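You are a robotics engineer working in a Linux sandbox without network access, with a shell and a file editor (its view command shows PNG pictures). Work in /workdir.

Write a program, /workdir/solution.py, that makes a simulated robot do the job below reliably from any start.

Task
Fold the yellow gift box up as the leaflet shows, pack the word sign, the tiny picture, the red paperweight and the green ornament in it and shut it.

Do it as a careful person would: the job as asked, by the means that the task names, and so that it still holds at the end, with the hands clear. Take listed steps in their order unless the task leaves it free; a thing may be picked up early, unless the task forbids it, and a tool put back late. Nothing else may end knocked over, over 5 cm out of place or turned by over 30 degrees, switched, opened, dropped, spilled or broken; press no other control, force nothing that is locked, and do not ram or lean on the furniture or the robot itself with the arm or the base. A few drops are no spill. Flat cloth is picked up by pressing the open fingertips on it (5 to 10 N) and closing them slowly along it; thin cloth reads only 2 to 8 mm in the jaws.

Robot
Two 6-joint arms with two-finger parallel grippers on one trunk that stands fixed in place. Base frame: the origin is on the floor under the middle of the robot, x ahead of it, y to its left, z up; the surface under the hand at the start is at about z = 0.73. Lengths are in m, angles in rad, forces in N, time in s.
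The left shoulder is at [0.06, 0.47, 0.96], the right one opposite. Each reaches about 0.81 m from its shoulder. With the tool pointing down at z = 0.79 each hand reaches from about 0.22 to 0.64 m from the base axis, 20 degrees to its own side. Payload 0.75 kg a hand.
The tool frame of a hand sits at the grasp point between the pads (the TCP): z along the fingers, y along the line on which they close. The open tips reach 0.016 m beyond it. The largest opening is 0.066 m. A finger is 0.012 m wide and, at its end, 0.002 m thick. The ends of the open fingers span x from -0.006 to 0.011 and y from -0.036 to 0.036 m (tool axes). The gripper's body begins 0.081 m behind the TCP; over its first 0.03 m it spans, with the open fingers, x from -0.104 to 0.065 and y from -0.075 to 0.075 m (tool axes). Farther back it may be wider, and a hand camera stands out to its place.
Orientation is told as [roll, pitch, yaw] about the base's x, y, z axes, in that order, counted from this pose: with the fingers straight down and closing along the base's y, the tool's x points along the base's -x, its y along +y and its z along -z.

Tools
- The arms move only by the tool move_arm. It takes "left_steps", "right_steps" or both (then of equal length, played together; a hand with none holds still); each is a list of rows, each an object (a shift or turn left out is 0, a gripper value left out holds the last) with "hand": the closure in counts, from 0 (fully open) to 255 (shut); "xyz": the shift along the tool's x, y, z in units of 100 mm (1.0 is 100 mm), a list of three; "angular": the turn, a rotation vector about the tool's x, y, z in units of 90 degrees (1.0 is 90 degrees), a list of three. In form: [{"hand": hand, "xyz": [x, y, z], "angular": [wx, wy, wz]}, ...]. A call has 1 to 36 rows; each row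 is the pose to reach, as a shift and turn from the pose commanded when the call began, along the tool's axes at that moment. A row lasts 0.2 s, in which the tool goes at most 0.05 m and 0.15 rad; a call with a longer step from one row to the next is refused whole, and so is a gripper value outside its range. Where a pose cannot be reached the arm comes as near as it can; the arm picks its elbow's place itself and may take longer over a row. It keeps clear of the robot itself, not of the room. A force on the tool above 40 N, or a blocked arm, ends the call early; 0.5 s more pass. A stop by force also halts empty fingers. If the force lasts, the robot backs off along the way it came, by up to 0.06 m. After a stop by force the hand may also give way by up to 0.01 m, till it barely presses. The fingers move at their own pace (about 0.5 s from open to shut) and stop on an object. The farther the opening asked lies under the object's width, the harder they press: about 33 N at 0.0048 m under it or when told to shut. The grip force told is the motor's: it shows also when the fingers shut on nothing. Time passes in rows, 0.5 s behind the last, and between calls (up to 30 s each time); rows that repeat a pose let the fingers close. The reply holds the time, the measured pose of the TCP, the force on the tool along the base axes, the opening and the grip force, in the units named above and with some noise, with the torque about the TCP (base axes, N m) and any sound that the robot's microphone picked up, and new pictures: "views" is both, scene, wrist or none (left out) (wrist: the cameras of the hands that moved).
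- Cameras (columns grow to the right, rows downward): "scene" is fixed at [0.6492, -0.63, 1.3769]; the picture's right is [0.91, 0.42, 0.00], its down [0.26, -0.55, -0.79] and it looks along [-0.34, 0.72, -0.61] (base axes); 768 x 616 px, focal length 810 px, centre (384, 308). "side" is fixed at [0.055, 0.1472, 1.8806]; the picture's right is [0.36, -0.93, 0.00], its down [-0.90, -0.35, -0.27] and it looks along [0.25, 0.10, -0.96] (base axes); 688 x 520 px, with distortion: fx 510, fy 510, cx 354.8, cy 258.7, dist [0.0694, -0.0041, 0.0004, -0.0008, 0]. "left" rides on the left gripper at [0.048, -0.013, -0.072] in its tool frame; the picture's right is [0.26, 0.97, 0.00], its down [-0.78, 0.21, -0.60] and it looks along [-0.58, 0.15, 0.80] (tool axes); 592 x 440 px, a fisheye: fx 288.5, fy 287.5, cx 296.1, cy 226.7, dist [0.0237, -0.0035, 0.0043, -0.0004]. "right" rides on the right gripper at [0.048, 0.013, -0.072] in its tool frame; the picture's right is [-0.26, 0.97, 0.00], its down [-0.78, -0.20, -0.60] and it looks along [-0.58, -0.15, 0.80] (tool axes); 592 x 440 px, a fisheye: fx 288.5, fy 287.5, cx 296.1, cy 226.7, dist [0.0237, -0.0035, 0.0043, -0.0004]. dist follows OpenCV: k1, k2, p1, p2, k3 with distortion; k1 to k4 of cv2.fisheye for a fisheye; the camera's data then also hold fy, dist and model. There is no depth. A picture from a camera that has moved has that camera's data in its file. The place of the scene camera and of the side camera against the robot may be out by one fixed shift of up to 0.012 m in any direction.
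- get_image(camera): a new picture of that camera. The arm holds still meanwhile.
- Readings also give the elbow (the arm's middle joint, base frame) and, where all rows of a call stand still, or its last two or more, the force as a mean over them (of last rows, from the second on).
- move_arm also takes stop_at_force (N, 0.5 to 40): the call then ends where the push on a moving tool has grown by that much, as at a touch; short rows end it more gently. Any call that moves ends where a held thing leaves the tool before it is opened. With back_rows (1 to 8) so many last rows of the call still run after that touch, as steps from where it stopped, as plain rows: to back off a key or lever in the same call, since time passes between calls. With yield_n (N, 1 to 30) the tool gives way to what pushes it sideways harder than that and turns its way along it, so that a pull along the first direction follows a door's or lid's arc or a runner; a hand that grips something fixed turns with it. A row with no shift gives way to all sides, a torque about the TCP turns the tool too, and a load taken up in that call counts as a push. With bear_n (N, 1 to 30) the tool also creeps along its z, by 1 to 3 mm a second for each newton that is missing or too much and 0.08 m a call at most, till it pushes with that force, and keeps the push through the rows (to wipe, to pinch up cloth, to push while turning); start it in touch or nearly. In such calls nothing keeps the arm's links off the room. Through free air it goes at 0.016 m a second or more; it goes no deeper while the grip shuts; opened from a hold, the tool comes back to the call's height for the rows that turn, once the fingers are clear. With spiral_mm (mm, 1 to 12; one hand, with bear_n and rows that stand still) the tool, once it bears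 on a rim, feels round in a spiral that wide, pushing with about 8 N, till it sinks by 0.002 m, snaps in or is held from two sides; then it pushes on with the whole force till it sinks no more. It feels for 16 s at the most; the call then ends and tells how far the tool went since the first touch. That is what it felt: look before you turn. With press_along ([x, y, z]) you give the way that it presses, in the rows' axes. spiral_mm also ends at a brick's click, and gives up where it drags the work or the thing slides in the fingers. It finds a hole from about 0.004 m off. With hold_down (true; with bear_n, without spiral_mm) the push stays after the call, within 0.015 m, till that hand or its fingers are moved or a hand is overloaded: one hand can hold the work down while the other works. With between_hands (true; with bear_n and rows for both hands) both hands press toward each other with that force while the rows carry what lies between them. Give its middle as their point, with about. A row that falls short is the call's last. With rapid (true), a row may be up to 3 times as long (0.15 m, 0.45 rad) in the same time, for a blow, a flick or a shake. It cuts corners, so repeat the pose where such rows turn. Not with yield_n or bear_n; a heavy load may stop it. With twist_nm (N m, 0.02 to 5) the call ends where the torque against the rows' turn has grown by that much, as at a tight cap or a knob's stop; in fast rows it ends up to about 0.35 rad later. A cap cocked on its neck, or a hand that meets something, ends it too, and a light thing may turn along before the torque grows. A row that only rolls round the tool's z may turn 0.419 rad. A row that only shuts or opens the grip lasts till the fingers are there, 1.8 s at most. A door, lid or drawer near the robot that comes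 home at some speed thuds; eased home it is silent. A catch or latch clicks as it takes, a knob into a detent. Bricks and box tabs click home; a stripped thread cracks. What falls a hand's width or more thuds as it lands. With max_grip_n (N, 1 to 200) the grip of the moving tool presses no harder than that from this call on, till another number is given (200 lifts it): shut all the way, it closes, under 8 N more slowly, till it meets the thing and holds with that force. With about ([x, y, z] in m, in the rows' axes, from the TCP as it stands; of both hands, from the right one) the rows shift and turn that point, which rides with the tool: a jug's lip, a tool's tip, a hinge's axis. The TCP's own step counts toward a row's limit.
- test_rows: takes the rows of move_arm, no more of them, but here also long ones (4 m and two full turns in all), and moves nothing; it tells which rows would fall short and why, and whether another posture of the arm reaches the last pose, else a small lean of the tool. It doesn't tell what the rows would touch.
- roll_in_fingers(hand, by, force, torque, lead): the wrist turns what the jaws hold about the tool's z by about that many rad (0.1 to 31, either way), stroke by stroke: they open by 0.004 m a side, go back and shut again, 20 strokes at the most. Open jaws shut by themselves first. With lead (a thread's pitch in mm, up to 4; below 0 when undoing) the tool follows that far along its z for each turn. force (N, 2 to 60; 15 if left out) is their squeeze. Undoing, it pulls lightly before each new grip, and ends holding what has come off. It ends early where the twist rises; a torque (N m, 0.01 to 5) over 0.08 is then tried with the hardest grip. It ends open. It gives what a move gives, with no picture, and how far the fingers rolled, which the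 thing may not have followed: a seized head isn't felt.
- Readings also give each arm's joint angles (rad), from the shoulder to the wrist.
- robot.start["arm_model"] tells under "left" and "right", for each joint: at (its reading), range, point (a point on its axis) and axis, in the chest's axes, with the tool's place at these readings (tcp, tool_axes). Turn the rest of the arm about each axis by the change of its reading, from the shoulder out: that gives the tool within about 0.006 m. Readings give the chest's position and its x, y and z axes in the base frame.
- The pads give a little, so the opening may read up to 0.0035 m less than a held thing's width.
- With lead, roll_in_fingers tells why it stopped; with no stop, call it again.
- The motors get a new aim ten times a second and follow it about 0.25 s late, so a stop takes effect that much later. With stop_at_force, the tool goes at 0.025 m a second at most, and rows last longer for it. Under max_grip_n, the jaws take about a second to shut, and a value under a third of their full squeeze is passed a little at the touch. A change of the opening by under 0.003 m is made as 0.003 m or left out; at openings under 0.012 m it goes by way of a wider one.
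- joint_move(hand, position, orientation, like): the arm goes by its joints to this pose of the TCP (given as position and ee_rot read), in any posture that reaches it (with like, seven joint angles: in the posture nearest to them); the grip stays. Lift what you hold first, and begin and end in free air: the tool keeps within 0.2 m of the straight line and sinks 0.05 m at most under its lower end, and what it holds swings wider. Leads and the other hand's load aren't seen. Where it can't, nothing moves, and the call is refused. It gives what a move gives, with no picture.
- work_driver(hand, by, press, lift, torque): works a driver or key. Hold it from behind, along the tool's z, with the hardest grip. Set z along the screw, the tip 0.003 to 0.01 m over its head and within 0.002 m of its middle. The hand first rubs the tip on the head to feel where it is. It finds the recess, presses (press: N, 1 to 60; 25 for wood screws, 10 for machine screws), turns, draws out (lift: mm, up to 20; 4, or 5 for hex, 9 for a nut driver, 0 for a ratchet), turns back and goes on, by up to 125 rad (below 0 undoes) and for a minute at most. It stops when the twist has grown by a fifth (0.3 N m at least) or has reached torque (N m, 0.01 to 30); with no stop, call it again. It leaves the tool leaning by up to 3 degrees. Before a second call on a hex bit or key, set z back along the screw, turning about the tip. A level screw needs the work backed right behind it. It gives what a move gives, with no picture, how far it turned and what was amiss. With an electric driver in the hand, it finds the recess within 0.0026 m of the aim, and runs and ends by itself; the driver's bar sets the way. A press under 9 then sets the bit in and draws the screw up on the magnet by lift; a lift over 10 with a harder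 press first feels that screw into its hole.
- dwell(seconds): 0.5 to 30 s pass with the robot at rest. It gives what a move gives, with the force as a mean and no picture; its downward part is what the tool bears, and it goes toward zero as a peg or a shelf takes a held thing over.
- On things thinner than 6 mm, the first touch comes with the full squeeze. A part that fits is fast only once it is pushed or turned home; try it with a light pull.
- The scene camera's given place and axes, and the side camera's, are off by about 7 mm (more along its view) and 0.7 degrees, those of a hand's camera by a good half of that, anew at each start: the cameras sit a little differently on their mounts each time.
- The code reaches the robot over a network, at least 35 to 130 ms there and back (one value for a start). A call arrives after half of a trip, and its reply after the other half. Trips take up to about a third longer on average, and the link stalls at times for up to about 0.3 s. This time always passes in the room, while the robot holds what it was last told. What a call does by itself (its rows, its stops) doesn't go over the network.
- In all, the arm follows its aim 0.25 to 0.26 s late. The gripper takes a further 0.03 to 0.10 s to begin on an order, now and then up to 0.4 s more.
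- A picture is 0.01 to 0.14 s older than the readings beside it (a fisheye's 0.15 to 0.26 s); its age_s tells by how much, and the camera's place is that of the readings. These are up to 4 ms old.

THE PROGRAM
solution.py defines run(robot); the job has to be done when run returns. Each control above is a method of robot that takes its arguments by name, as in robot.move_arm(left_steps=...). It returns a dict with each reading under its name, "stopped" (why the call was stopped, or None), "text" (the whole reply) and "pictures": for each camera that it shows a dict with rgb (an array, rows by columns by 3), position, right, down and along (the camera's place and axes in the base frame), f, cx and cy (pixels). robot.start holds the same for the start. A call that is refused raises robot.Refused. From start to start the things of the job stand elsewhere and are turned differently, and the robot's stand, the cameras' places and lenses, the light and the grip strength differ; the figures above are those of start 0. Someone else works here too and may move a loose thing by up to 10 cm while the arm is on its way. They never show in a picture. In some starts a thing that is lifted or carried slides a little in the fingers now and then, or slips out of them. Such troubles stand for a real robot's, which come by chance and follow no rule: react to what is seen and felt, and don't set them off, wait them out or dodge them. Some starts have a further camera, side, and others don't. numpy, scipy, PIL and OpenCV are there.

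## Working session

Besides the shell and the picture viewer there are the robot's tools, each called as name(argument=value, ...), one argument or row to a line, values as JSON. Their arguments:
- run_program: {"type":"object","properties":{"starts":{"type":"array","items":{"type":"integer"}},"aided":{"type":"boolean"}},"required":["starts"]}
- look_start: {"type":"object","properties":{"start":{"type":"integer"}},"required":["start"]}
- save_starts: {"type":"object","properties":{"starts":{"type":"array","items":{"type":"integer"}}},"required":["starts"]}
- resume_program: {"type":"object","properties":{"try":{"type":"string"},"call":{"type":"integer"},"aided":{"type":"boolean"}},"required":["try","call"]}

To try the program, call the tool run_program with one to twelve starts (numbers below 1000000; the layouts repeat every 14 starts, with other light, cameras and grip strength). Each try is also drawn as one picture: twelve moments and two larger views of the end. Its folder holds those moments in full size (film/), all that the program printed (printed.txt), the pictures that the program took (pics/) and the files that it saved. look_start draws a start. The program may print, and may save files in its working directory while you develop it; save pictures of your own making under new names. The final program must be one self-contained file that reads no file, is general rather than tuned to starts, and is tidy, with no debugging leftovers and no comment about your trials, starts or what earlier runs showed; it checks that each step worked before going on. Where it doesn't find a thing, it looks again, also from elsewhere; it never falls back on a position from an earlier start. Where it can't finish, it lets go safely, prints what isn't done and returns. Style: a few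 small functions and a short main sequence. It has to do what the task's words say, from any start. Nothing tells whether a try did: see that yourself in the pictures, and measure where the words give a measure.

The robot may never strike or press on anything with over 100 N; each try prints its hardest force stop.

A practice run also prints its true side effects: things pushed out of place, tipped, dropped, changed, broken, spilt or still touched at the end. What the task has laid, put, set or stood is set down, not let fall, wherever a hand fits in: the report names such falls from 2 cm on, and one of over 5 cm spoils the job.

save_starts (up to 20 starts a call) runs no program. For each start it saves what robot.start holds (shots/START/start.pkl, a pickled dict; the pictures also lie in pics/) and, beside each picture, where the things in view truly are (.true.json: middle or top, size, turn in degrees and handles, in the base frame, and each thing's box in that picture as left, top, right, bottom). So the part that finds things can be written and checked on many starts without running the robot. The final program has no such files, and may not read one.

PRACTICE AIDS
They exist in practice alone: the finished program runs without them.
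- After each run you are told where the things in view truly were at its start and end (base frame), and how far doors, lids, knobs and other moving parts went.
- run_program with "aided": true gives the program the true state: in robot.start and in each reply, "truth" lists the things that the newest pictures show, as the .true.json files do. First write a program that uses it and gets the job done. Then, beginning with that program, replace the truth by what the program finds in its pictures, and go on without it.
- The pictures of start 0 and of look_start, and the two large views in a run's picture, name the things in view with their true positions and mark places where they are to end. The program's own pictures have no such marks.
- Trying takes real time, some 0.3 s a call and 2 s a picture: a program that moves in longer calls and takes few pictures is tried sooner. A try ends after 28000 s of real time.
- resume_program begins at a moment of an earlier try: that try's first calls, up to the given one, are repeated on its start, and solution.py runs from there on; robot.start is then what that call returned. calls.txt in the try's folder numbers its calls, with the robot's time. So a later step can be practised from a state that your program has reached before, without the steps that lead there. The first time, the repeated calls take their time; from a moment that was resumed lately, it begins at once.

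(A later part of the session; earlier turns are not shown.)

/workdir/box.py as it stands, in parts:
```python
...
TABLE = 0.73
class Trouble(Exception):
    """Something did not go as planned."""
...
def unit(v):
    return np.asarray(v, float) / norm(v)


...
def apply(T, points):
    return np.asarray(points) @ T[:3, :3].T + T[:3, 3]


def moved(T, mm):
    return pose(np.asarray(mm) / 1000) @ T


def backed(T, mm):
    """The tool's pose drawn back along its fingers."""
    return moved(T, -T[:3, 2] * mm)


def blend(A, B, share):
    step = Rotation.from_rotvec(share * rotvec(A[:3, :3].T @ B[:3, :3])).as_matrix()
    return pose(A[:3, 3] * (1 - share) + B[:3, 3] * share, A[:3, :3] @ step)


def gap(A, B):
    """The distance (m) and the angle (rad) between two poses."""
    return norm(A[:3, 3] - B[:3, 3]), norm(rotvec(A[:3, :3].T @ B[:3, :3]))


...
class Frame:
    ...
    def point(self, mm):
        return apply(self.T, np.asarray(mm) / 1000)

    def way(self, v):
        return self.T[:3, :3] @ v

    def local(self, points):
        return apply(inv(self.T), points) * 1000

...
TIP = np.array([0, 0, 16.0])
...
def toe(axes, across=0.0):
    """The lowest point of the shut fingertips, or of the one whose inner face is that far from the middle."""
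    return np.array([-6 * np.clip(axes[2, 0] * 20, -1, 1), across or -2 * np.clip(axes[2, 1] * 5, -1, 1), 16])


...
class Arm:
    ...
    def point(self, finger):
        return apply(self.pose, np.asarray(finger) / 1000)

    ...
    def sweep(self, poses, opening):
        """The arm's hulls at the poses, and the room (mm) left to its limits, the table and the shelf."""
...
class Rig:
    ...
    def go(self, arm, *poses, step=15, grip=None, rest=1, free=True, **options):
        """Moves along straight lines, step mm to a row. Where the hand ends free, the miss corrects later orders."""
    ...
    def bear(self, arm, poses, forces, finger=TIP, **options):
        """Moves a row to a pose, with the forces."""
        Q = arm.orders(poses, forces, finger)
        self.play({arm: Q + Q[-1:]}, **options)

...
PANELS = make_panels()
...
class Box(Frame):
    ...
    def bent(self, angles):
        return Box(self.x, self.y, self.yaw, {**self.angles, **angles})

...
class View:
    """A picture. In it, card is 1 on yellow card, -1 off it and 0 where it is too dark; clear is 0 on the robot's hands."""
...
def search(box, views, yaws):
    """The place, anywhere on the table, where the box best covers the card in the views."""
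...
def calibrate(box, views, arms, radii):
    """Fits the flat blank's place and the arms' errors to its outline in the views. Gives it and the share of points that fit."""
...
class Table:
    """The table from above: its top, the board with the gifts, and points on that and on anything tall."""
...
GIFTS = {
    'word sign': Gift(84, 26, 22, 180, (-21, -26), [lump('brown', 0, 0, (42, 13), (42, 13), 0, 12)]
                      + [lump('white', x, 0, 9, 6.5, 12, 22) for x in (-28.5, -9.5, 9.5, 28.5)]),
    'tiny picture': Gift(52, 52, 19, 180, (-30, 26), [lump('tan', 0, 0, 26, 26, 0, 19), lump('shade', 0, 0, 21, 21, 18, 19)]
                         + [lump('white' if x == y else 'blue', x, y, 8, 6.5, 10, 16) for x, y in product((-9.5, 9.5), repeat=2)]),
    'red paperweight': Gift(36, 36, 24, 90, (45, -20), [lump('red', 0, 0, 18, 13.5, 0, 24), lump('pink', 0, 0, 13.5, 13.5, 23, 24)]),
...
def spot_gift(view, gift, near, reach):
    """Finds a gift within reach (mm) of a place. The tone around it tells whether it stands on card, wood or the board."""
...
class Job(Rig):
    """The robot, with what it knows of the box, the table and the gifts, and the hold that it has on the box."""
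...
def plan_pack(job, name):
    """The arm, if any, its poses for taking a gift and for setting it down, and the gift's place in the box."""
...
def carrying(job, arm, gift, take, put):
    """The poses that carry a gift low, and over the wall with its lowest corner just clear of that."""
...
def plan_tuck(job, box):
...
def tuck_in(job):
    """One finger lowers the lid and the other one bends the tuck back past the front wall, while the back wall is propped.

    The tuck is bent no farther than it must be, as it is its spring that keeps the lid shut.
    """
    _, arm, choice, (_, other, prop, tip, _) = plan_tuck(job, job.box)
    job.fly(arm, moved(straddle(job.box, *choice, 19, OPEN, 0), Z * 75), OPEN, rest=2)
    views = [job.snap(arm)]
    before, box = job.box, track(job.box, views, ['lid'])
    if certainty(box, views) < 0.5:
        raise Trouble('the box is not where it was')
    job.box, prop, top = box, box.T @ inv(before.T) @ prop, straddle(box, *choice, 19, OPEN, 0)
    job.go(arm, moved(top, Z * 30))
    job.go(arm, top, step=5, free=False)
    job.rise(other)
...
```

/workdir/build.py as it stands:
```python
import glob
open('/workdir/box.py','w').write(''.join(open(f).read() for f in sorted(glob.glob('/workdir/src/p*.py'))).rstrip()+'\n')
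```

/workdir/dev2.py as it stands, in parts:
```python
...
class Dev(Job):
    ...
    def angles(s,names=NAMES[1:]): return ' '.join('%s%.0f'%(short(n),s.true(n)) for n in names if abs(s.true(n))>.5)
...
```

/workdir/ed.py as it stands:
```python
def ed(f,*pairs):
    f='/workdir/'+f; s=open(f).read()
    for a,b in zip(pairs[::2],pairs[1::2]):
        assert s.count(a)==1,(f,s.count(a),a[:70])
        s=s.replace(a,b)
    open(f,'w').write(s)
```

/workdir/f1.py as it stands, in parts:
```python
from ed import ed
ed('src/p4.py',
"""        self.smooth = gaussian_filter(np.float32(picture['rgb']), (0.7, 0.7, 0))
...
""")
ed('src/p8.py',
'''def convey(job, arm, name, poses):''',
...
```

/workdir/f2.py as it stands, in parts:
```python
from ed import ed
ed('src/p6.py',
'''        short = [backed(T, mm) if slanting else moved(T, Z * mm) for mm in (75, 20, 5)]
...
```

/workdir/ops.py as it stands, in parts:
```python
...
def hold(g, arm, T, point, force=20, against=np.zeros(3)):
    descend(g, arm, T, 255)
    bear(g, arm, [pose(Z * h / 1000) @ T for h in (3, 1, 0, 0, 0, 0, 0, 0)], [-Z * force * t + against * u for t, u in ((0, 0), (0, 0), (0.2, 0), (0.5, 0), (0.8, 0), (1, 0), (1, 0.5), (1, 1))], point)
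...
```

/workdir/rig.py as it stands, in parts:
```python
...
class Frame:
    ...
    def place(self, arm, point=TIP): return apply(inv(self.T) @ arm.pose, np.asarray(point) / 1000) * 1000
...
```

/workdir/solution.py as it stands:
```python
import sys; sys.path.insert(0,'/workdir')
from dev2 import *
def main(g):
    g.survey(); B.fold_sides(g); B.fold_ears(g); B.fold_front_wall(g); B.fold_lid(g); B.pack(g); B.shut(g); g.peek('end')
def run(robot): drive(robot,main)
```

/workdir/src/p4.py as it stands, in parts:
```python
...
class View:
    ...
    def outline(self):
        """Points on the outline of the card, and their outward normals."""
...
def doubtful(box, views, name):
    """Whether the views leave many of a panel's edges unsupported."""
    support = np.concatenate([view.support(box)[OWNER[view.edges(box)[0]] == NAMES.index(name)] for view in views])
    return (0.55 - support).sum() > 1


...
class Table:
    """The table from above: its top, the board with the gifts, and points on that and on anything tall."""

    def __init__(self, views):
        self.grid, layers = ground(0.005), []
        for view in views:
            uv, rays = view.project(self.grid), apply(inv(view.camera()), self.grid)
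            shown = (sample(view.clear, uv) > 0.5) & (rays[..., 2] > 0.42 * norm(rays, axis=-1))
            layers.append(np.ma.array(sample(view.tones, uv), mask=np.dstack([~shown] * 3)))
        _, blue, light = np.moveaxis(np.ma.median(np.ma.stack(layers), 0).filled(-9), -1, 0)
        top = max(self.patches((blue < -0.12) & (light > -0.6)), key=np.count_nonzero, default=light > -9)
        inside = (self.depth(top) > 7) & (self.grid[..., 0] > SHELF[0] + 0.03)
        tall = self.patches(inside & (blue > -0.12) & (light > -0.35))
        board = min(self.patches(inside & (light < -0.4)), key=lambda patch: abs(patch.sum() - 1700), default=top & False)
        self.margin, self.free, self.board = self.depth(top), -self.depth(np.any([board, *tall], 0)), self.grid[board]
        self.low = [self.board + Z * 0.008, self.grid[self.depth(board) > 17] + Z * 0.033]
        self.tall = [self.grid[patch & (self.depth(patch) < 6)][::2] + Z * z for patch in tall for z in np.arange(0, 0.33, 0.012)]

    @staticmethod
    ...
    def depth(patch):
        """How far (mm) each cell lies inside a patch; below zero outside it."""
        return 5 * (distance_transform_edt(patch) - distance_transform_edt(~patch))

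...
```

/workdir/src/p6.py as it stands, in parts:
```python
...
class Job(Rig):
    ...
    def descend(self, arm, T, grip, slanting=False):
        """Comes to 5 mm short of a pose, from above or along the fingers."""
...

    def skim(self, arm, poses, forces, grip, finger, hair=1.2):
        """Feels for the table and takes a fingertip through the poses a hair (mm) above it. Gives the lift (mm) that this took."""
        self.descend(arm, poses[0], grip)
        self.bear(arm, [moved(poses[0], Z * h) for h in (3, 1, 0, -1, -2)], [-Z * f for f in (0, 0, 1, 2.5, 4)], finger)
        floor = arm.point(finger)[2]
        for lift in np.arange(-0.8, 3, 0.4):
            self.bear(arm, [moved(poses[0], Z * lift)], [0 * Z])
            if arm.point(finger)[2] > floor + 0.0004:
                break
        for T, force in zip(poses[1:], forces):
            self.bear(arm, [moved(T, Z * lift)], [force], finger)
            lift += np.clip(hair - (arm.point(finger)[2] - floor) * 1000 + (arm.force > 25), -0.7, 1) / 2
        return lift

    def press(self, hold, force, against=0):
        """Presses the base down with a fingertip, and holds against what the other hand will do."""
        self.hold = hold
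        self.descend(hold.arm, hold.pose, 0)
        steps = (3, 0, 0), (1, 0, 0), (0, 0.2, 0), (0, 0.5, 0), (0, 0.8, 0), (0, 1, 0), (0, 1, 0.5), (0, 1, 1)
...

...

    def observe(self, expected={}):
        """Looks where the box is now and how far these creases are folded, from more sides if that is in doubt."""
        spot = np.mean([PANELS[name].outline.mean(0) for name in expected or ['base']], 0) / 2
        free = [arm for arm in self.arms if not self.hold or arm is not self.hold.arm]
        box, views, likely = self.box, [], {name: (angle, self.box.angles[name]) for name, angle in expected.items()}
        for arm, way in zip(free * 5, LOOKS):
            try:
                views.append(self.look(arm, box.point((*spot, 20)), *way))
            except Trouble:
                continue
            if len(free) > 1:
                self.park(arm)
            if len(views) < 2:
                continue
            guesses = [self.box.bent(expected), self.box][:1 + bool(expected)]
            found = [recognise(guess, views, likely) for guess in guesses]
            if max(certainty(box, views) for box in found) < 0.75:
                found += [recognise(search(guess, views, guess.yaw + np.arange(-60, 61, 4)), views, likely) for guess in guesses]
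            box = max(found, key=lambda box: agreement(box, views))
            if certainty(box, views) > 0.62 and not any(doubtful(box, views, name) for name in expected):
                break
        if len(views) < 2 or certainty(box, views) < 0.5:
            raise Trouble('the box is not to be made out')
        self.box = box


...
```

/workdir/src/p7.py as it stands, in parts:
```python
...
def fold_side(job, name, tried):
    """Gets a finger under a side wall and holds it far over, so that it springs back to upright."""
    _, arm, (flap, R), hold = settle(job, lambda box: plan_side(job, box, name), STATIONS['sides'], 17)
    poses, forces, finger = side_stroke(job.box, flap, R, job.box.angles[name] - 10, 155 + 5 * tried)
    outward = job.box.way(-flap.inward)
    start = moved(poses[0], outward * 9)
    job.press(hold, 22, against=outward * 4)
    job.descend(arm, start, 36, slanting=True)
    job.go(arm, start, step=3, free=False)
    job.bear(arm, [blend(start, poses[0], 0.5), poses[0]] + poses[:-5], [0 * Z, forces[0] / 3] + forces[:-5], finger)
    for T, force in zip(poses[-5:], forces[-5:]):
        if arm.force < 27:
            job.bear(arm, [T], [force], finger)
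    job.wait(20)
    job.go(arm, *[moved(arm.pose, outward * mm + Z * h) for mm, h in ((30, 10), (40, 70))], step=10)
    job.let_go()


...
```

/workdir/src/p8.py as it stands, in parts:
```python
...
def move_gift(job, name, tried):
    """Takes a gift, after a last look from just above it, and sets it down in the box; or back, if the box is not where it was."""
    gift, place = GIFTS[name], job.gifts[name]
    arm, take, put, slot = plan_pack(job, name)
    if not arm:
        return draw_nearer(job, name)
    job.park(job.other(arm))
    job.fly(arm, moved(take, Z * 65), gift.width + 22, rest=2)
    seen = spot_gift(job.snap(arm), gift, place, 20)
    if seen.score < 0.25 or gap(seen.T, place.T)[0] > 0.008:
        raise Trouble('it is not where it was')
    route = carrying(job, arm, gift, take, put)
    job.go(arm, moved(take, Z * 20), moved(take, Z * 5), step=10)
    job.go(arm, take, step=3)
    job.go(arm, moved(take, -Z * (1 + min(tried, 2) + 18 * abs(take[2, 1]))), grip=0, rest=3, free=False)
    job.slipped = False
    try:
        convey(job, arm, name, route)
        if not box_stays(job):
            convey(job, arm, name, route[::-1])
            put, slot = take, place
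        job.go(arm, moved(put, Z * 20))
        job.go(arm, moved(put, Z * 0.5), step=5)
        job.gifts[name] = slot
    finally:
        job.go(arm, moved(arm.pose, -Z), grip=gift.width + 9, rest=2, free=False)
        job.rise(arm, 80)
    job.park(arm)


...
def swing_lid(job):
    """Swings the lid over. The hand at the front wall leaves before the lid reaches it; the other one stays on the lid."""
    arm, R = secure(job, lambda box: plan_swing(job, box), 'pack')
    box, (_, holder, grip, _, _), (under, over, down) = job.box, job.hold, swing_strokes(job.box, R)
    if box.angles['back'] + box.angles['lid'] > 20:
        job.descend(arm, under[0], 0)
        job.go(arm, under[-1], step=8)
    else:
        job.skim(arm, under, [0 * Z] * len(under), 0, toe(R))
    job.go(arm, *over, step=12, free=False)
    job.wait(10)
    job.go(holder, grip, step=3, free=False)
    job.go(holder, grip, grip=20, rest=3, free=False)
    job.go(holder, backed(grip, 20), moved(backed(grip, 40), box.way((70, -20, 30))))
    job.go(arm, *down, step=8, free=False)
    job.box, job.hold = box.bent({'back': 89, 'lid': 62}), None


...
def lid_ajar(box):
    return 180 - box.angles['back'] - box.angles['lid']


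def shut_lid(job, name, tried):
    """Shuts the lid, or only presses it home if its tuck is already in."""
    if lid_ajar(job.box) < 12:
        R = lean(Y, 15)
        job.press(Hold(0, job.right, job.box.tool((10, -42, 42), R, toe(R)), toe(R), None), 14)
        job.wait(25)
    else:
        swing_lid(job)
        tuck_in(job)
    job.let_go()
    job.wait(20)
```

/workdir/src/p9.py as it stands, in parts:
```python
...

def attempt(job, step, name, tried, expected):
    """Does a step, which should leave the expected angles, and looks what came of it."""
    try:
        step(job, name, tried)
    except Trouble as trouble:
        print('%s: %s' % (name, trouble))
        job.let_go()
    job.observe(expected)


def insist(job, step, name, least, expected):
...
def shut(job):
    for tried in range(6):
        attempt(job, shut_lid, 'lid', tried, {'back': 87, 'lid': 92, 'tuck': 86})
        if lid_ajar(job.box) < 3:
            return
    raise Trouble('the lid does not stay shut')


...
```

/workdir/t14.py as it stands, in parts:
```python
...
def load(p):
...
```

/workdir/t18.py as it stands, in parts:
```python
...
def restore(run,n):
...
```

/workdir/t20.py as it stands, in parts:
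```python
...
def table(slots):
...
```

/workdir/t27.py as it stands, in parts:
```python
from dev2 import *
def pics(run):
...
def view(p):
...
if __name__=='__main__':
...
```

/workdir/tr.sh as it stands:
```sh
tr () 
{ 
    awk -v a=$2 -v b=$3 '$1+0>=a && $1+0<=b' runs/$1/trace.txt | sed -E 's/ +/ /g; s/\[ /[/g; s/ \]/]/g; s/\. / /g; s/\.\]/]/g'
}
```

View /workdir/pics/m.png

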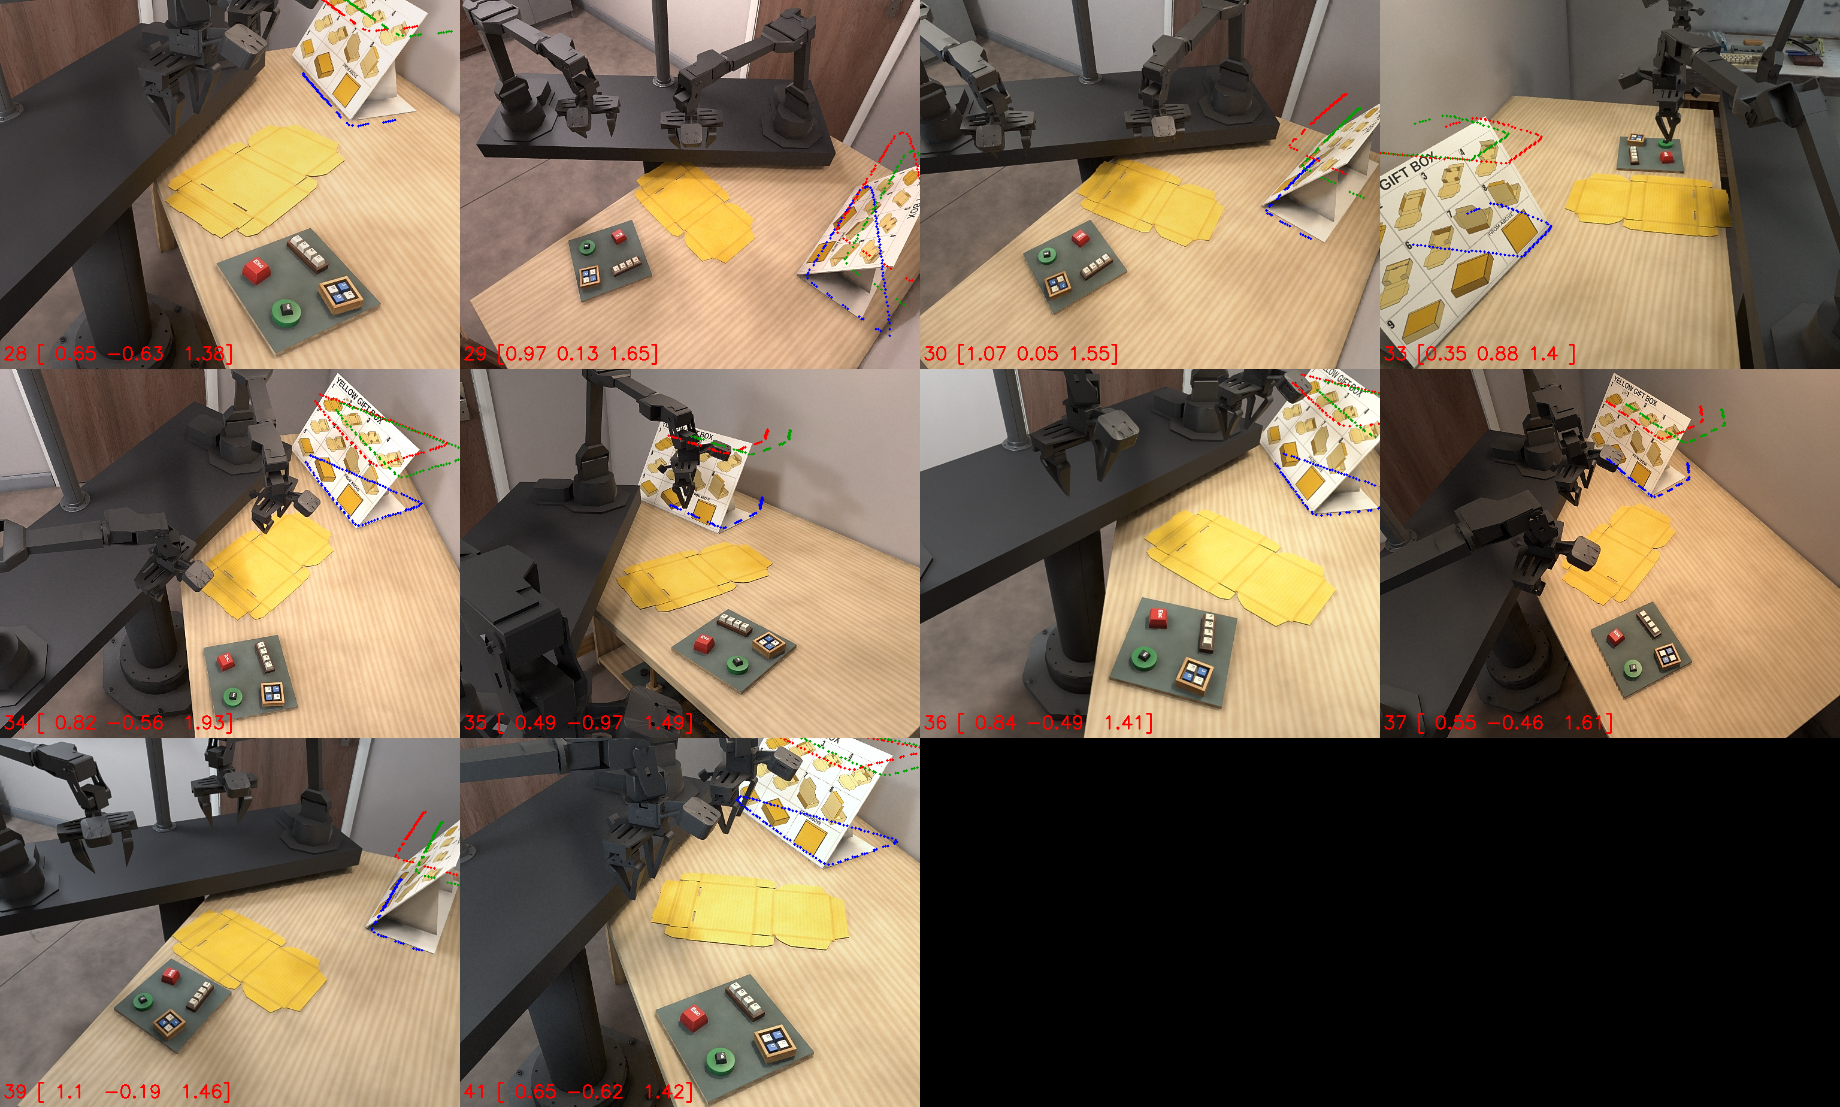

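```bash
cd /workdir && grep -n "class Dry" -A32 dev2.py | cut -c1-220; . ./tr.sh; tr 094_start39 836 852 | cut -c1-170; tr 094_start29 0 9999 | grep -n "F \[" | awk '{print}' | grep -v "^$" | wc -l; python3 lg.py 094 29 | tail -4 | cut -c1-500
```

```text
104:class Dry(Job):
105-    """Follows orders perfectly, to check plans offline."""
106-    def __init__(s,n):
107-        super().__init__(Stub(1)); s.box,s.table=pickle.load(open('/workdir/tables.pkl','rb'))[n]; s.around=s.table.tall+s.table.low; s.calls=0; s.heard='click'; s.near=60
108-        for a in s.arms: a.q=a.goal=a.joints(pose([0.3,-0.3*a.side,0.98],DOWN))
109-    def play(s,orders,**kw):
110-        N=max(map(len,orders.values()))
111-        for i in list(range(0,N,3))+[N-1]:
112-            H=[np.vstack(a.hull((orders[a][min(i,len(orders[a])-1)]-a.load-a.sag if a in orders else a.q)+a.offset)) for a in s.arms]; m=distance(cloud(H[0]),H[1]); s.near=min(s.near,m)
113-            if m<10: print('   !! hands %.0f'%m,[f.name for f in traceback.extract_stack()[-5:-1]])
114-        for a in orders: a.force=0; a.squeeze=4; a.q=a.goal; a.opening=a.grip or getattr(s,'held',0)
115-        s.calls+=1
116-    def clamp(s,arm,T,opening=46): s.descend(arm,T,opening,slanting=True); s.go(arm,T,grip=0); arm.opening=3
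117-    def wait(s,t): s.held=0
118-    def peek(s,*a): pass
119-    def snap(s,arm): pass
120-    def observe(s,expected={}):
121-        free=[a for a in s.arms if not s.hold or a is not s.hold.arm]; spot=np.mean([PANELS[name].outline.mean(0) for name in expected or ['base']], 0) / 2
122-        for arm,way in zip(free*2,LOOKS[:2]):
123-            try: s.look(arm,s.box.point((*spot,20)),*way)
124-            except Trouble as t: print('   look:',t)
125-            if len(free)>1: s.park(arm)
126-        s.box=s.box.bent(expected)
836 l r7 [-100.2 214 25.7] F [-3 -2 4] o 0.0 g 26.4 miss [5.7 -0.6 2]
837 l r5 [-101.1 215.5 11.3] F [-2 -1 4] o 0.0 g 26.0 miss [4.8 0.8 2.7]
838 l r6 [-102.6 214.3 4.5] F [-5 -3 13] o 0.0 g 26.0 miss [3.4 -0.3 2.9]
839 l r2 [-103 214.5 4.6] F [5 2 -7] o 0.0 g 25.7 miss [3.1 -0.1 1.8]
840 l r2 [-103 214.6 4.7] F [4 3 -6] o 0.0 g 25.8 miss [3.1 -0 1.5]
841 l r2 [-103.5 214.2 5.4] F [4 2 -7] o 0.0 g 25.9 miss [2.6 -0.4 1.8]
842 l r2 [-96.8 214.3 5.2] F [-5 -3 2] o 0.0 g 25.9 miss [2 -0.3 1.7]
843 l r2 [-89.1 214.8 5.3] F [-4 -2 4] o 0.0 g 25.6 miss [2.5 0.2 1.6]
844 l r2 [-84.8 216.3 4.8] F [-7 -2 5] o 0.0 g 25.8 miss [-0.4 1.7 0.9]
845 l r2 [-78 218.9 4.9] F [-8 -1 4] o 0.0 g 25.9 miss [-0.9 4.2 0.6]
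846 l r33 [-38.3 18.6 133.1] F [-1 2 4] o 0.0 g 25.9 miss [0.8 5.7 -0.1]
848 r r3 [54.8 -63.1 26.9] [54.8 -71.5 26.9] F [1 -2 2] o 8.4 g 32.9 miss [3.1 0.5 -1]
849 r r6 [50.9 -58 27.3] [50.8 -78.4 27.3] F [0 8 -1] o 20.4 g 0.0 miss [-0.7 -0.4 -0.6]
850 r r12 [141.9 -76.7 91.5] [141.8 -97.1 91.3] F [1 13 -4] o 20.4 g 0.0 miss [-2.7 0.9 0.7]
851 l r11 [-38.5 15.2 80.6] F [-2 1 5] o 0.0 g 26.0 miss [0.6 3.2 1.2]
852 r r11 [73 -2 148.3] [68.5 -67.5 147.9] F [8 -15 2] o 65.7 g 0.0 miss [35.4 8.7 1.7]
953
move_gift green ornament@912 [BW 9/7 LID 1/4 c82] wnon find_gift green ornament 0.49 f3 err(6 11) in box (33 38 35) call 942 find_gift word sign 0.44 f3 err(7 9) in box (-20 -18 181) call 944 find_gift tiny picture 0.46 f3 err(7 11) in box (-29 26 179) call 946 find_gift red paperweight 0.43 f3 err(6 10) in box (41 -17 91) call 948 find_gift green ornament 0.54 f3 err(5 10) in box (33 37 39) call 950
shut_lid lid@953 swing_lid@953 w24l [BW 8/7 LID 4/4 c82] >> call 980 stopped in row 2 (left hand): the force on the tool passed its limit at 47 N (the readings are fro !!a hand was stopped by force [('swing_lid', 1702), ('skim', 934),  !!a hand was stopped by force [('shut_lid', 1775), ('w', 72), ('swi [BW 9/8 LID 2/4 TK 63/59 c79]
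shut_lid lid@993 swing_lid@993 w24l [BW 8/8 LID 6/4 c80] tuck_in@1027 !! hands within 8 mm at call 1027 held(FW89 BW89 LID94 TK86 RW102) held(FW89 BW88 LID95 TK84 RW102) [BW 87/88 LID 90/95 TK 90/84 c71] end FW89 WT80 IW99 BW88 LID95 TK84 LS90 LFE90 LBE89 LW94 RS90 RFE90 RBE90 RW102 (0.308 0.064 -43.0 tilt 0) open 66.0 66.0
end@1072
```

```bash
cd /workdir && cat > f3.py <<'EOF'
from ed import ed
ed('src/p4.py',
'''        self.tall = [self.grid[patch & (self.depth(patch) < 6)][::2] + Z * z for patch in tall for z in np.arange(0, 0.33, 0.012)]
''','''        rims = [self.grid[patch & (self.depth(patch) < 6)][::2] for patch in tall]
        self.tall = [rim + (Z + unit(rim.mean(0) * (1, 1, 0)) / 3) * z for rim in rims for z in np.arange(0, 0.33, 0.012)]
''',
'''"""The table from above: its top, the board with the gifts, and points on that and on anything tall."""''',
'''"""The table from above: its top, the board with the gifts, and points on that and on the leaflet, which leans away."""''')
ed('src/p6.py',
'''    def skim(self, arm, poses, forces, grip, finger, hair=1.2):''','''    def skim(self, arm, poses, forces, grip, finger, hair=1.2, slanting=False):''',
'''        self.descend(arm, poses[0], grip)
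        self.bear(arm, [moved(poses[0], Z * h)''','''        self.descend(arm, poses[0], grip, slanting)
        self.bear(arm, [moved(poses[0], Z * h)''',
'''np.arange(-0.8, 3, 0.4):''','''np.arange(-0.8, 5 + hair, max(0.4, hair / 3)):''',
'''            if arm.point(finger)[2] > floor + 0.0004:''','''            if (arm.point(finger)[2] - floor) * 1000 > max(0.4, hair - 0.8):''',
'''    def observe(self, expected={}):
        """Looks where the box is now and how far these creases are folded, from more sides if that is in doubt."""
        spot = np.mean([PANELS[name].outline.mean(0) for name in expected or ['base']], 0) / 2
        free = [arm for arm in self.arms if not self.hold or arm is not self.hold.arm]
        box, views, likely = self.box, [], {name: (angle, self.box.angles[name]) for name, angle in expected.items()}
''','''    def observe(self, *outcomes):
        """Looks where the box is now and how far the creases of the likely outcomes are folded, from more sides if that is in doubt."""
        guesses = [self.box.bent(angles) for angles in outcomes] + [self.box]
        likely = {name: [guess.angles[name] for guess in guesses] for angles in outcomes for name in angles}
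        spot = np.mean([PANELS[name].outline.mean(0) for name in likely or ['base']], 0) / 2
        free = [arm for arm in self.arms if not self.hold or arm is not self.hold.arm]
        box, views = self.box, []
''',
'''            guesses = [self.box.bent(expected), self.box][:1 + bool(expected)]
''','',
'''not any(doubtful(box, views, name) for name in expected)''','''not any(doubtful(box, views, name) for name in likely)''')
ed('src/p7.py',
'''    start = moved(poses[0], outward * 9)
    job.press(hold, 22, against=outward * 4)
    job.descend(arm, start, 36, slanting=True)
    job.go(arm, start, step=3, free=False)
    job.bear(arm, [blend(start, poses[0], 0.5), poses[0]] + poses[:-5], [0 * Z, forces[0] / 3] + forces[:-5], finger)
''','''    job.press(hold, 22, against=outward * 4)
    lift = job.skim(arm, [moved(poses[0], outward * mm) for mm in (9, 4, 0)], [0 * Z, forces[0] / 3], 36, finger, 2, slanting=True)
    job.bear(arm, [moved(T, Z * np.interp(i, (2, 6), (lift, 0))) for i, T in enumerate(poses[:-5])], forces[:-5], finger)
''')
ed('src/p8.py',
'''job.skim(arm, under, [0 * Z] * len(under), 0, toe(R))''','''job.skim(arm, under, [0 * Z] * len(under), 0, toe(R), 3)''',
'''    job.go(holder, grip, grip=20, rest=3, free=False)
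    job.go(holder, backed(grip, 20), moved(backed(grip, 40), box.way((70, -20, 30))))
''','''    job.go(holder, grip, grip=24, rest=3, free=False)
    job.go(holder, backed(grip, 34), step=6, free=False)
    job.go(holder, moved(backed(grip, 45), box.way((70, -20, 30))))
''',
'''    if lid_ajar(job.box) < 12:''','''    if lid_ajar(job.box) < 20:''')
ed('src/p9.py',
'''def attempt(job, step, name, tried, expected):
    """Does a step, which should leave the expected angles, and looks what came of it."""''',
'''def attempt(job, step, name, tried, *outcomes):
    """Does a step, which is likely to leave the creases as in one of the outcomes, and looks what came of it."""''',
'''    job.observe(expected)

''','''    job.observe(*outcomes)

''',
'''{'back': 87, 'lid': 92, 'tuck': 86})''','''{'back': 87, 'lid': 92, 'tuck': 86}, {'back': 45, 'lid': 42, 'tuck': 60})''')
EOF
python3 f3.py; python3 build.py; cat > t35.py <<'EOF'
from t27 import *
import glob
for run in ('094_start35','094_start34','094_start29','094_start30','094_start33','094_start36','094_start37','094_start39'):
    L=pickle.load(open('runs/%s/log.pkl'%run,'rb')); marks=[(l['n'],l['tag'][10:]) for l in L if l['tag'].startswith('move_gift')]
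    P=list(pics(run)); o=''
    for n,name in marks:
        p=next(p for p in P if p['n']>n+1); g,v=view(p); place=g.gifts[name]
        s=spot_gift(v,GIFTS[name],place,20)
        o+=' %s%s %.2f %s|'%(name.split()[1][:3],p['cam'][0],s.score,np.round(place.local(s.point((0,0,0)))[:2]).astype(int))
    print(run[-2:],o)
EOF
timeout 400 python3 t35.py
```

```text
35  sigl 0.24 [ 4 -4]| sigl 0.22 [ 4 -4]| sigl 0.25 [ 4 -4]| sigl 0.30 [ 4 -4]| sigr 0.28 [ 1 -3]| sigr 0.28 [ 1 -1]| picr 0.38 [0 2]| papr 0.63 [-2  1]| papr 0.58 [-2 -3]| ornr 0.39 [-3 -1]|
34  sigr 0.41 [1 2]| picr 0.54 [1 1]| papr 0.64 [-2  1]| ornr 0.59 [-2 -1]| ornr 0.56 [-2 -1]| ornr 0.61 [-2 -1]| ornr 0.61 [-2  0]|
29  sigr 0.33 [1 0]| picr 0.51 [-1  1]| papr 0.62 [0 0]| ornr 0.45 [-2 -1]|
30  sigl 0.53 [11  9]| sigr 0.38 [0 0]| picr 0.54 [0 0]| papr 0.60 [0 0]| ornr 0.49 [0 0]|
33  sigr 0.25 [ 2 -2]| picr 0.39 [2 3]| papr 0.62 [-1 -1]| ornr 0.47 [ 0 -2]|
36  sigr 0.36 [1 0]| picr 0.50 [0 2]| papr 0.61 [0 0]| ornr 0.61 [-2  0]|
37  sigr 0.40 [0 0]| picr 0.51 [0 0]| papr 0.64 [-1  0]| ornr 0.48 [-2  0]|
39  sigr 0.41 [2 2]| picr 0.56 [0 2]| papr 0.56 [-1  1]| ornr 0.65 [-2 -1]|
```

```bash
cd /workdir && cat > f4.py <<'EOF'
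from ed import ed
ed('src/p8.py',
'''    if seen.score < 0.25 or gap(seen.T, place.T)[0] > 0.008:
        raise Trouble('it is not where it was')
''','''    shift = (seen.T - place.T)[:3, 3] * 1000
    if seen.score < 0.18 or norm(shift) > 8 + 4 * tried:
        raise Trouble('it is not where it was')
    take = moved(take, shift)
''')
ed('dev2.py','''    def observe(s,expected={}):
''','''    def observe(s,expected={},*more):
''','''[n]; s.around=s.table.tall+s.table.low;''','''[n]; s.table.tall=[p+unit(p.mean(0)*(1,1,0))/3*(p[0,2]-TABLE) for p in s.table.tall]; s.around=s.table.tall+s.table.low;''')
EOF
python3 f4.py; python3 build.py; (W=3 timeout 560 python3 t9.py "fold_sides(g);fold_ears(g);fold_front_wall(g);fold_lid(g);pack(g);shut(g)" "[0,2,5,8]" > dry1.txt 2>&1; cut -c1-900 dry1.txt)
```

```text
0:   plan_swivel 28 left piv [ 50. -45.] to 0.366 0.131 -55 push [-118.  190.   15.]; 0.366 0.131 -55 26l; 0.366 0.131 -55 27r; 0.366 0.131 -55 25l; 0.366 0.131 -55 20r;  carry ; 0.360 0.140 -28 17r; 0.360 0.140 -28 25l; 0.360 0.140 -28 27l;  carry ; 0.440 0.168 -26 7ri;  carry ; 0.358 0.078 -22 21r;  carry ; 0.328 0.130 -18 12l; 0.328 0.130 -18 15l; 0.328 0.130 -18 15l; 0.328 0.130 -18 15l; 0.328 0.130 -18 16l; 0.328 0.130 -18 15l;  carry ; 0.315 0.080 -42 ;sign r [ 0.2  0.3 -0.9] [ 0.  1.  0.  0.  0. -1.]; 0.315 0.080 -42 ;pict r [ 0.3  0.1 -0.9] [-1.   0.   0.1 -0.1  0.3 -0.9]; 0.315 0.080 -42 ;pape r [ 0.  0. -1.] [ 0.  1.  0.  0.  0. -1.]; 0.315 0.080 -42 ;orna r [-0.1  0.1 -1. ] [ 0.9  0.5  0.1  0.   0.2 -1. ]; 0.315 0.080 -42 ; 0.315 0.080 -42 24l;   !! hands 8 ['shut_lid', 'tuck_in', 'fly', 'go']
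   !! hands 8 ['shut_lid', 'tuck_in', 'fly', 'go']
 calls 748 near 8 t 100
2:   plan_swivel 29 left piv [105. -45.] to 0.357 0.118 -61 push [-118.  190.   15.]; 0.357 0.118 -61 28l; 0.357 0.118 -61 29r; 0.357 0.118 -61 26r; 0.357 0.118 -61 25l;  carry ; 0.360 0.140 -28 8ri; 0.360 0.140 -28 25l; 0.360 0.140 -28 27l;  carry ; 0.440 0.168 -26 7ri;  carry ; 0.358 0.078 -22 21r;  carry ; 0.328 0.130 -18 12l; 0.328 0.130 -18 15l; 0.328 0.130 -18 15l; 0.328 0.130 -18 15l; 0.328 0.130 -18 16l; 0.328 0.130 -18 15l;  carry ; 0.315 0.080 -42 ;word sign NONE; 0.315 0.080 -42 ;sign r [ 0.2  0.3 -0.9] [-0.  -1.   0.  -0.2  0.  -1. ]; 0.315 0.080 -42 ;pict r [ 0.5  0.2 -0.9] [-1.   0.   0.1 -0.1  0.5 -0.9]; 0.315 0.080 -42 ;pape r [ 0.1  0.1 -1. ] [ 0.  1.  0.  0.  0. -1.]; 0.315 0.080 -42 ;orna r [-0.   0.2 -1. ] [ 0.9  0.5  0.1  0.   0.2 -1. ]; 0.315 0.080 -42 ; 0.315 0.080 -42 24l;   !! hands 8 ['shut_lid', 'tuck_in', 'fly', 'go']
   !! hands 8 ['shut_lid', 'tuck_in', 'fly', 'go']
 calls 761 near 8 t 94
5:   plan_swivel 18 right piv [-105.  -90.] to 0.357 0.013 -69 push [124. 157.  17.]; 0.357 0.013 -69 29l; 0.357 0.013 -69 29r; 0.357 0.013 -69 26r; 0.357 0.013 -69 25l;  carry ; 0.360 0.140 -28 25r; 0.360 0.140 -28 25l; 0.360 0.140 -28 27l;  carry ; 0.440 0.153 -26 10r;  carry ; 0.358 0.078 -22 21r;  carry ; 0.328 0.130 -18 12l; 0.328 0.130 -18 15l; 0.328 0.130 -18 15l; 0.328 0.130 -18 15l; 0.328 0.130 -18 16l; 0.328 0.130 -18 15l;  carry ; 0.315 0.080 -42 ;sign r [ 0.  0. -1.] [ 0.  1.  0.  0.  0. -1.]; 0.315 0.080 -42 ;pict r [-0.  -0.3 -0.9] [-1.   0.   0.1 -0.1  0.3 -0.9]; 0.315 0.080 -42 ;pape r [ 0.  0. -1.] [ 0.  1.  0.  0.  0. -1.]; 0.315 0.080 -42 ;orna r [ 0.   0.2 -1. ] [ 0.9  0.5  0.1  0.   0.2 -1. ]; 0.315 0.080 -42 ; 0.315 0.080 -42 24l;   !! hands 8 ['shut_lid', 'tuck_in',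 'fly', 'go']
   !! hands 8 ['shut_lid', 'tuck_in', 'fly', 'go']
 calls 748 near 8 t 80
8:  0.379 0.158 -84 28l; 0.379 0.158 -84 28r; 0.379 0.158 -84 26r;  carry ; 0.364 0.130 -60 25l;  carry ; 0.360 0.140 -28 23r; 0.360 0.140 -28 25l; 0.360 0.140 -28 27l;  carry ; 0.440 0.153 -26 10r;  carry ; 0.358 0.078 -22 21r;  carry ; 0.328 0.130 -18 12l; 0.328 0.130 -18 15l; 0.328 0.130 -18 15l; 0.328 0.130 -18 15l; 0.328 0.130 -18 16l; 0.328 0.130 -18 15l;  carry ; 0.315 0.080 -42 ;sign r [ 0.3  0.2 -0.9] [ 0.  1.  0.  0.  0. -1.]; 0.315 0.080 -42 ;pict r [ 0.3  0.1 -0.9] [-1.   0.   0.1 -0.1  0.3 -0.9]; 0.315 0.080 -42 ;pape r [ 0.  0. -1.] [ 0.  1.  0.  0.  0. -1.]; 0.315 0.080 -42 ;orna r [-0.   0.2 -1. ] [ 0.9  0.5  0.1  0.   0.2 -1. ]; 0.315 0.080 -42 ; 0.315 0.080 -42 24l;   !! hands 8 ['shut_lid', 'tuck_in', 'fly', 'go']
   !! hands 8 ['shut_lid', 'tuck_in', 'fly', 'go']
 calls 726 near 8 t 75
```

```bash
cd /workdir && cat > t36.py <<'EOF'
from t18 import *
import resource
for s in (35,34,30,29):
    run='094_start%d'%s; L=pickle.load(open('runs/%s/log.pkl'%run,'rb')); seen=set()
    for l in L:
        if l['tag'].startswith('move_gift'):
            g,_=restore(run,l['n']); name=l['tag'][10:]; arm,take,put,slot=plan_pack(g,name)
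            if not arm or (name,arm.name) in seen: continue
            seen.add((name,arm.name)); R=carrying(g,arm,GIFTS[name],take,put)
            print(s,name[-6:],arm.name[0],[int(g.box.local(apply(T,TIP/1000))[2]) for T in R],'room %.0f'%arm.sweep(R,30)[1])
EOF
python3 t36.py; cat > t37.py <<'EOF'
import pickle,resource,cv2,time
import box as B
st=pickle.load(open('shots/0/start.pkl','rb'))
class R: start=st
rss=lambda:resource.getrusage(0).ru_maxrss//1024
print('base',rss()); g=B.Job(R())
V=[B.View(st['pictures'][c],g.arms,getattr(g,c)) for c in ('left','right')*6]; print('views',rss(),{k:(str(v.dtype)) for k,v in V[0].__dict__.items() if hasattr(v,'dtype')},V[0].slopes[0].dtype)
b=B.search(g.box,[B.View(st['pictures']['scene'],g.arms)],range(-180,180,4)); print('search',rss(),b.x,b.y,b.yaw)
B.calibrate(b,V,g.arms,(20,10,5,2)); print('cal',rss())
B.Table(V); print('table',rss())
EOF
python3 t37.py
```

```text
35 d sign l [49, 61, 74, 79, 80, 81, 77, 70, 61] room 32
35 d sign r [50, 61, 69, 71, 71, 69, 66, 62, 59] room 19
35 icture r [52, 52, 51, 55, 59, 59, 60, 61, 61] room 25
35 weight r [51, 51, 56, 60, 60, 60, 59, 59, 59] room 31
35 nament r [49, 52, 55, 57, 63, 66, 66, 64, 61] room 26
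34 d sign r [52, 58, 66, 65, 64, 62, 60, 59, 59] room 24
34 icture r [49, 49, 49, 51, 60, 60, 61, 61, 61] room 33
34 weight r [49, 50, 54, 59, 59, 59, 59, 59, 59] room 33
34 nament r [49, 52, 54, 55, 60, 66, 66, 64, 61] room 22
30 d sign r [53, 52, 58, 62, 61, 60, 60, 59, 59] room 20
30 icture r [52, 52, 52, 52, 61, 62, 61, 61, 61] room 28
30 weight r [50, 54, 58, 59, 58, 59, 59, 59, 59] room 27
30 nament r [49, 49, 50, 52, 59, 60, 60, 59, 59] room 19
29 d sign r [53, 52, 56, 62, 61, 61, 60, 59, 59] room 18
29 icture r [49, 49, 49, 50, 58, 60, 61, 61, 61] room 31
29 weight r [49, 52, 56, 59, 59, 59, 59, 59, 59] room 33
29 nament r [49, 52, 55, 56, 63, 66, 66, 64, 61] room 23
base 91
views 243 {'told': 'float64', 'q': 'float64', 'held': 'float64', 'clear': 'float32', 'yellow': 'float32', 'card': 'float32', 'tones': 'float32'} float32
search 282 0.3200000000000004 0.1500000000000007 -16
cal 282
table 284
```

```bash
cd /workdir && cat > f5.py <<'EOF'
from ed import ed
ed('src/p8.py',
'''    _, arm, choice, (_, other, prop, tip, _) = plan_tuck(job, job.box)
''','''    _, arm, choice, hold = plan_tuck(job, job.box)
    if not hold:
        raise Trouble('the hands do not reach the lid')
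    _, other, prop, tip, _ = hold
''')
EOF
python3 f5.py; python3 build.py; python3 -m pyflakes box.py 2>&1 | head; W=3 timeout 300 python3 t9.py "PACKED();shut(g)" "[0,3]" | cut -c1-200; cp box.py box_095.py; cp box.py solution.py; grep -n "truth\|open(\|import" solution.py
```

```text
python3.13: No module named pyflakes
0:  0.315 0.080 -42 24l;   !! hands 8 ['shut_lid', 'tuck_in', 'fly', 'go']
   !! hands 8 ['shut_lid', 'tuck_in', 'fly', 'go']
 calls 67 near 8 t 2
3:  0.315 0.080 -42 24l;   !! hands 8 ['shut_lid', 'tuck_in', 'fly', 'go']
   !! hands 8 ['shut_lid', 'tuck_in', 'fly', 'go']
 calls 67 near 8 t 3
6:import re
7:from collections import namedtuple
8:from contextlib import suppress
9:from itertools import product
11:import cv2
12:import numpy as np
13:from numpy.linalg import inv, norm
14:from scipy.ndimage import distance_transform_edt, gaussian_filter, gaussian_filter1d, map_coordinates, maximum_filter1d
15:from scipy.spatial import cKDTree
16:from scipy.spatial.transform import Rotation
```

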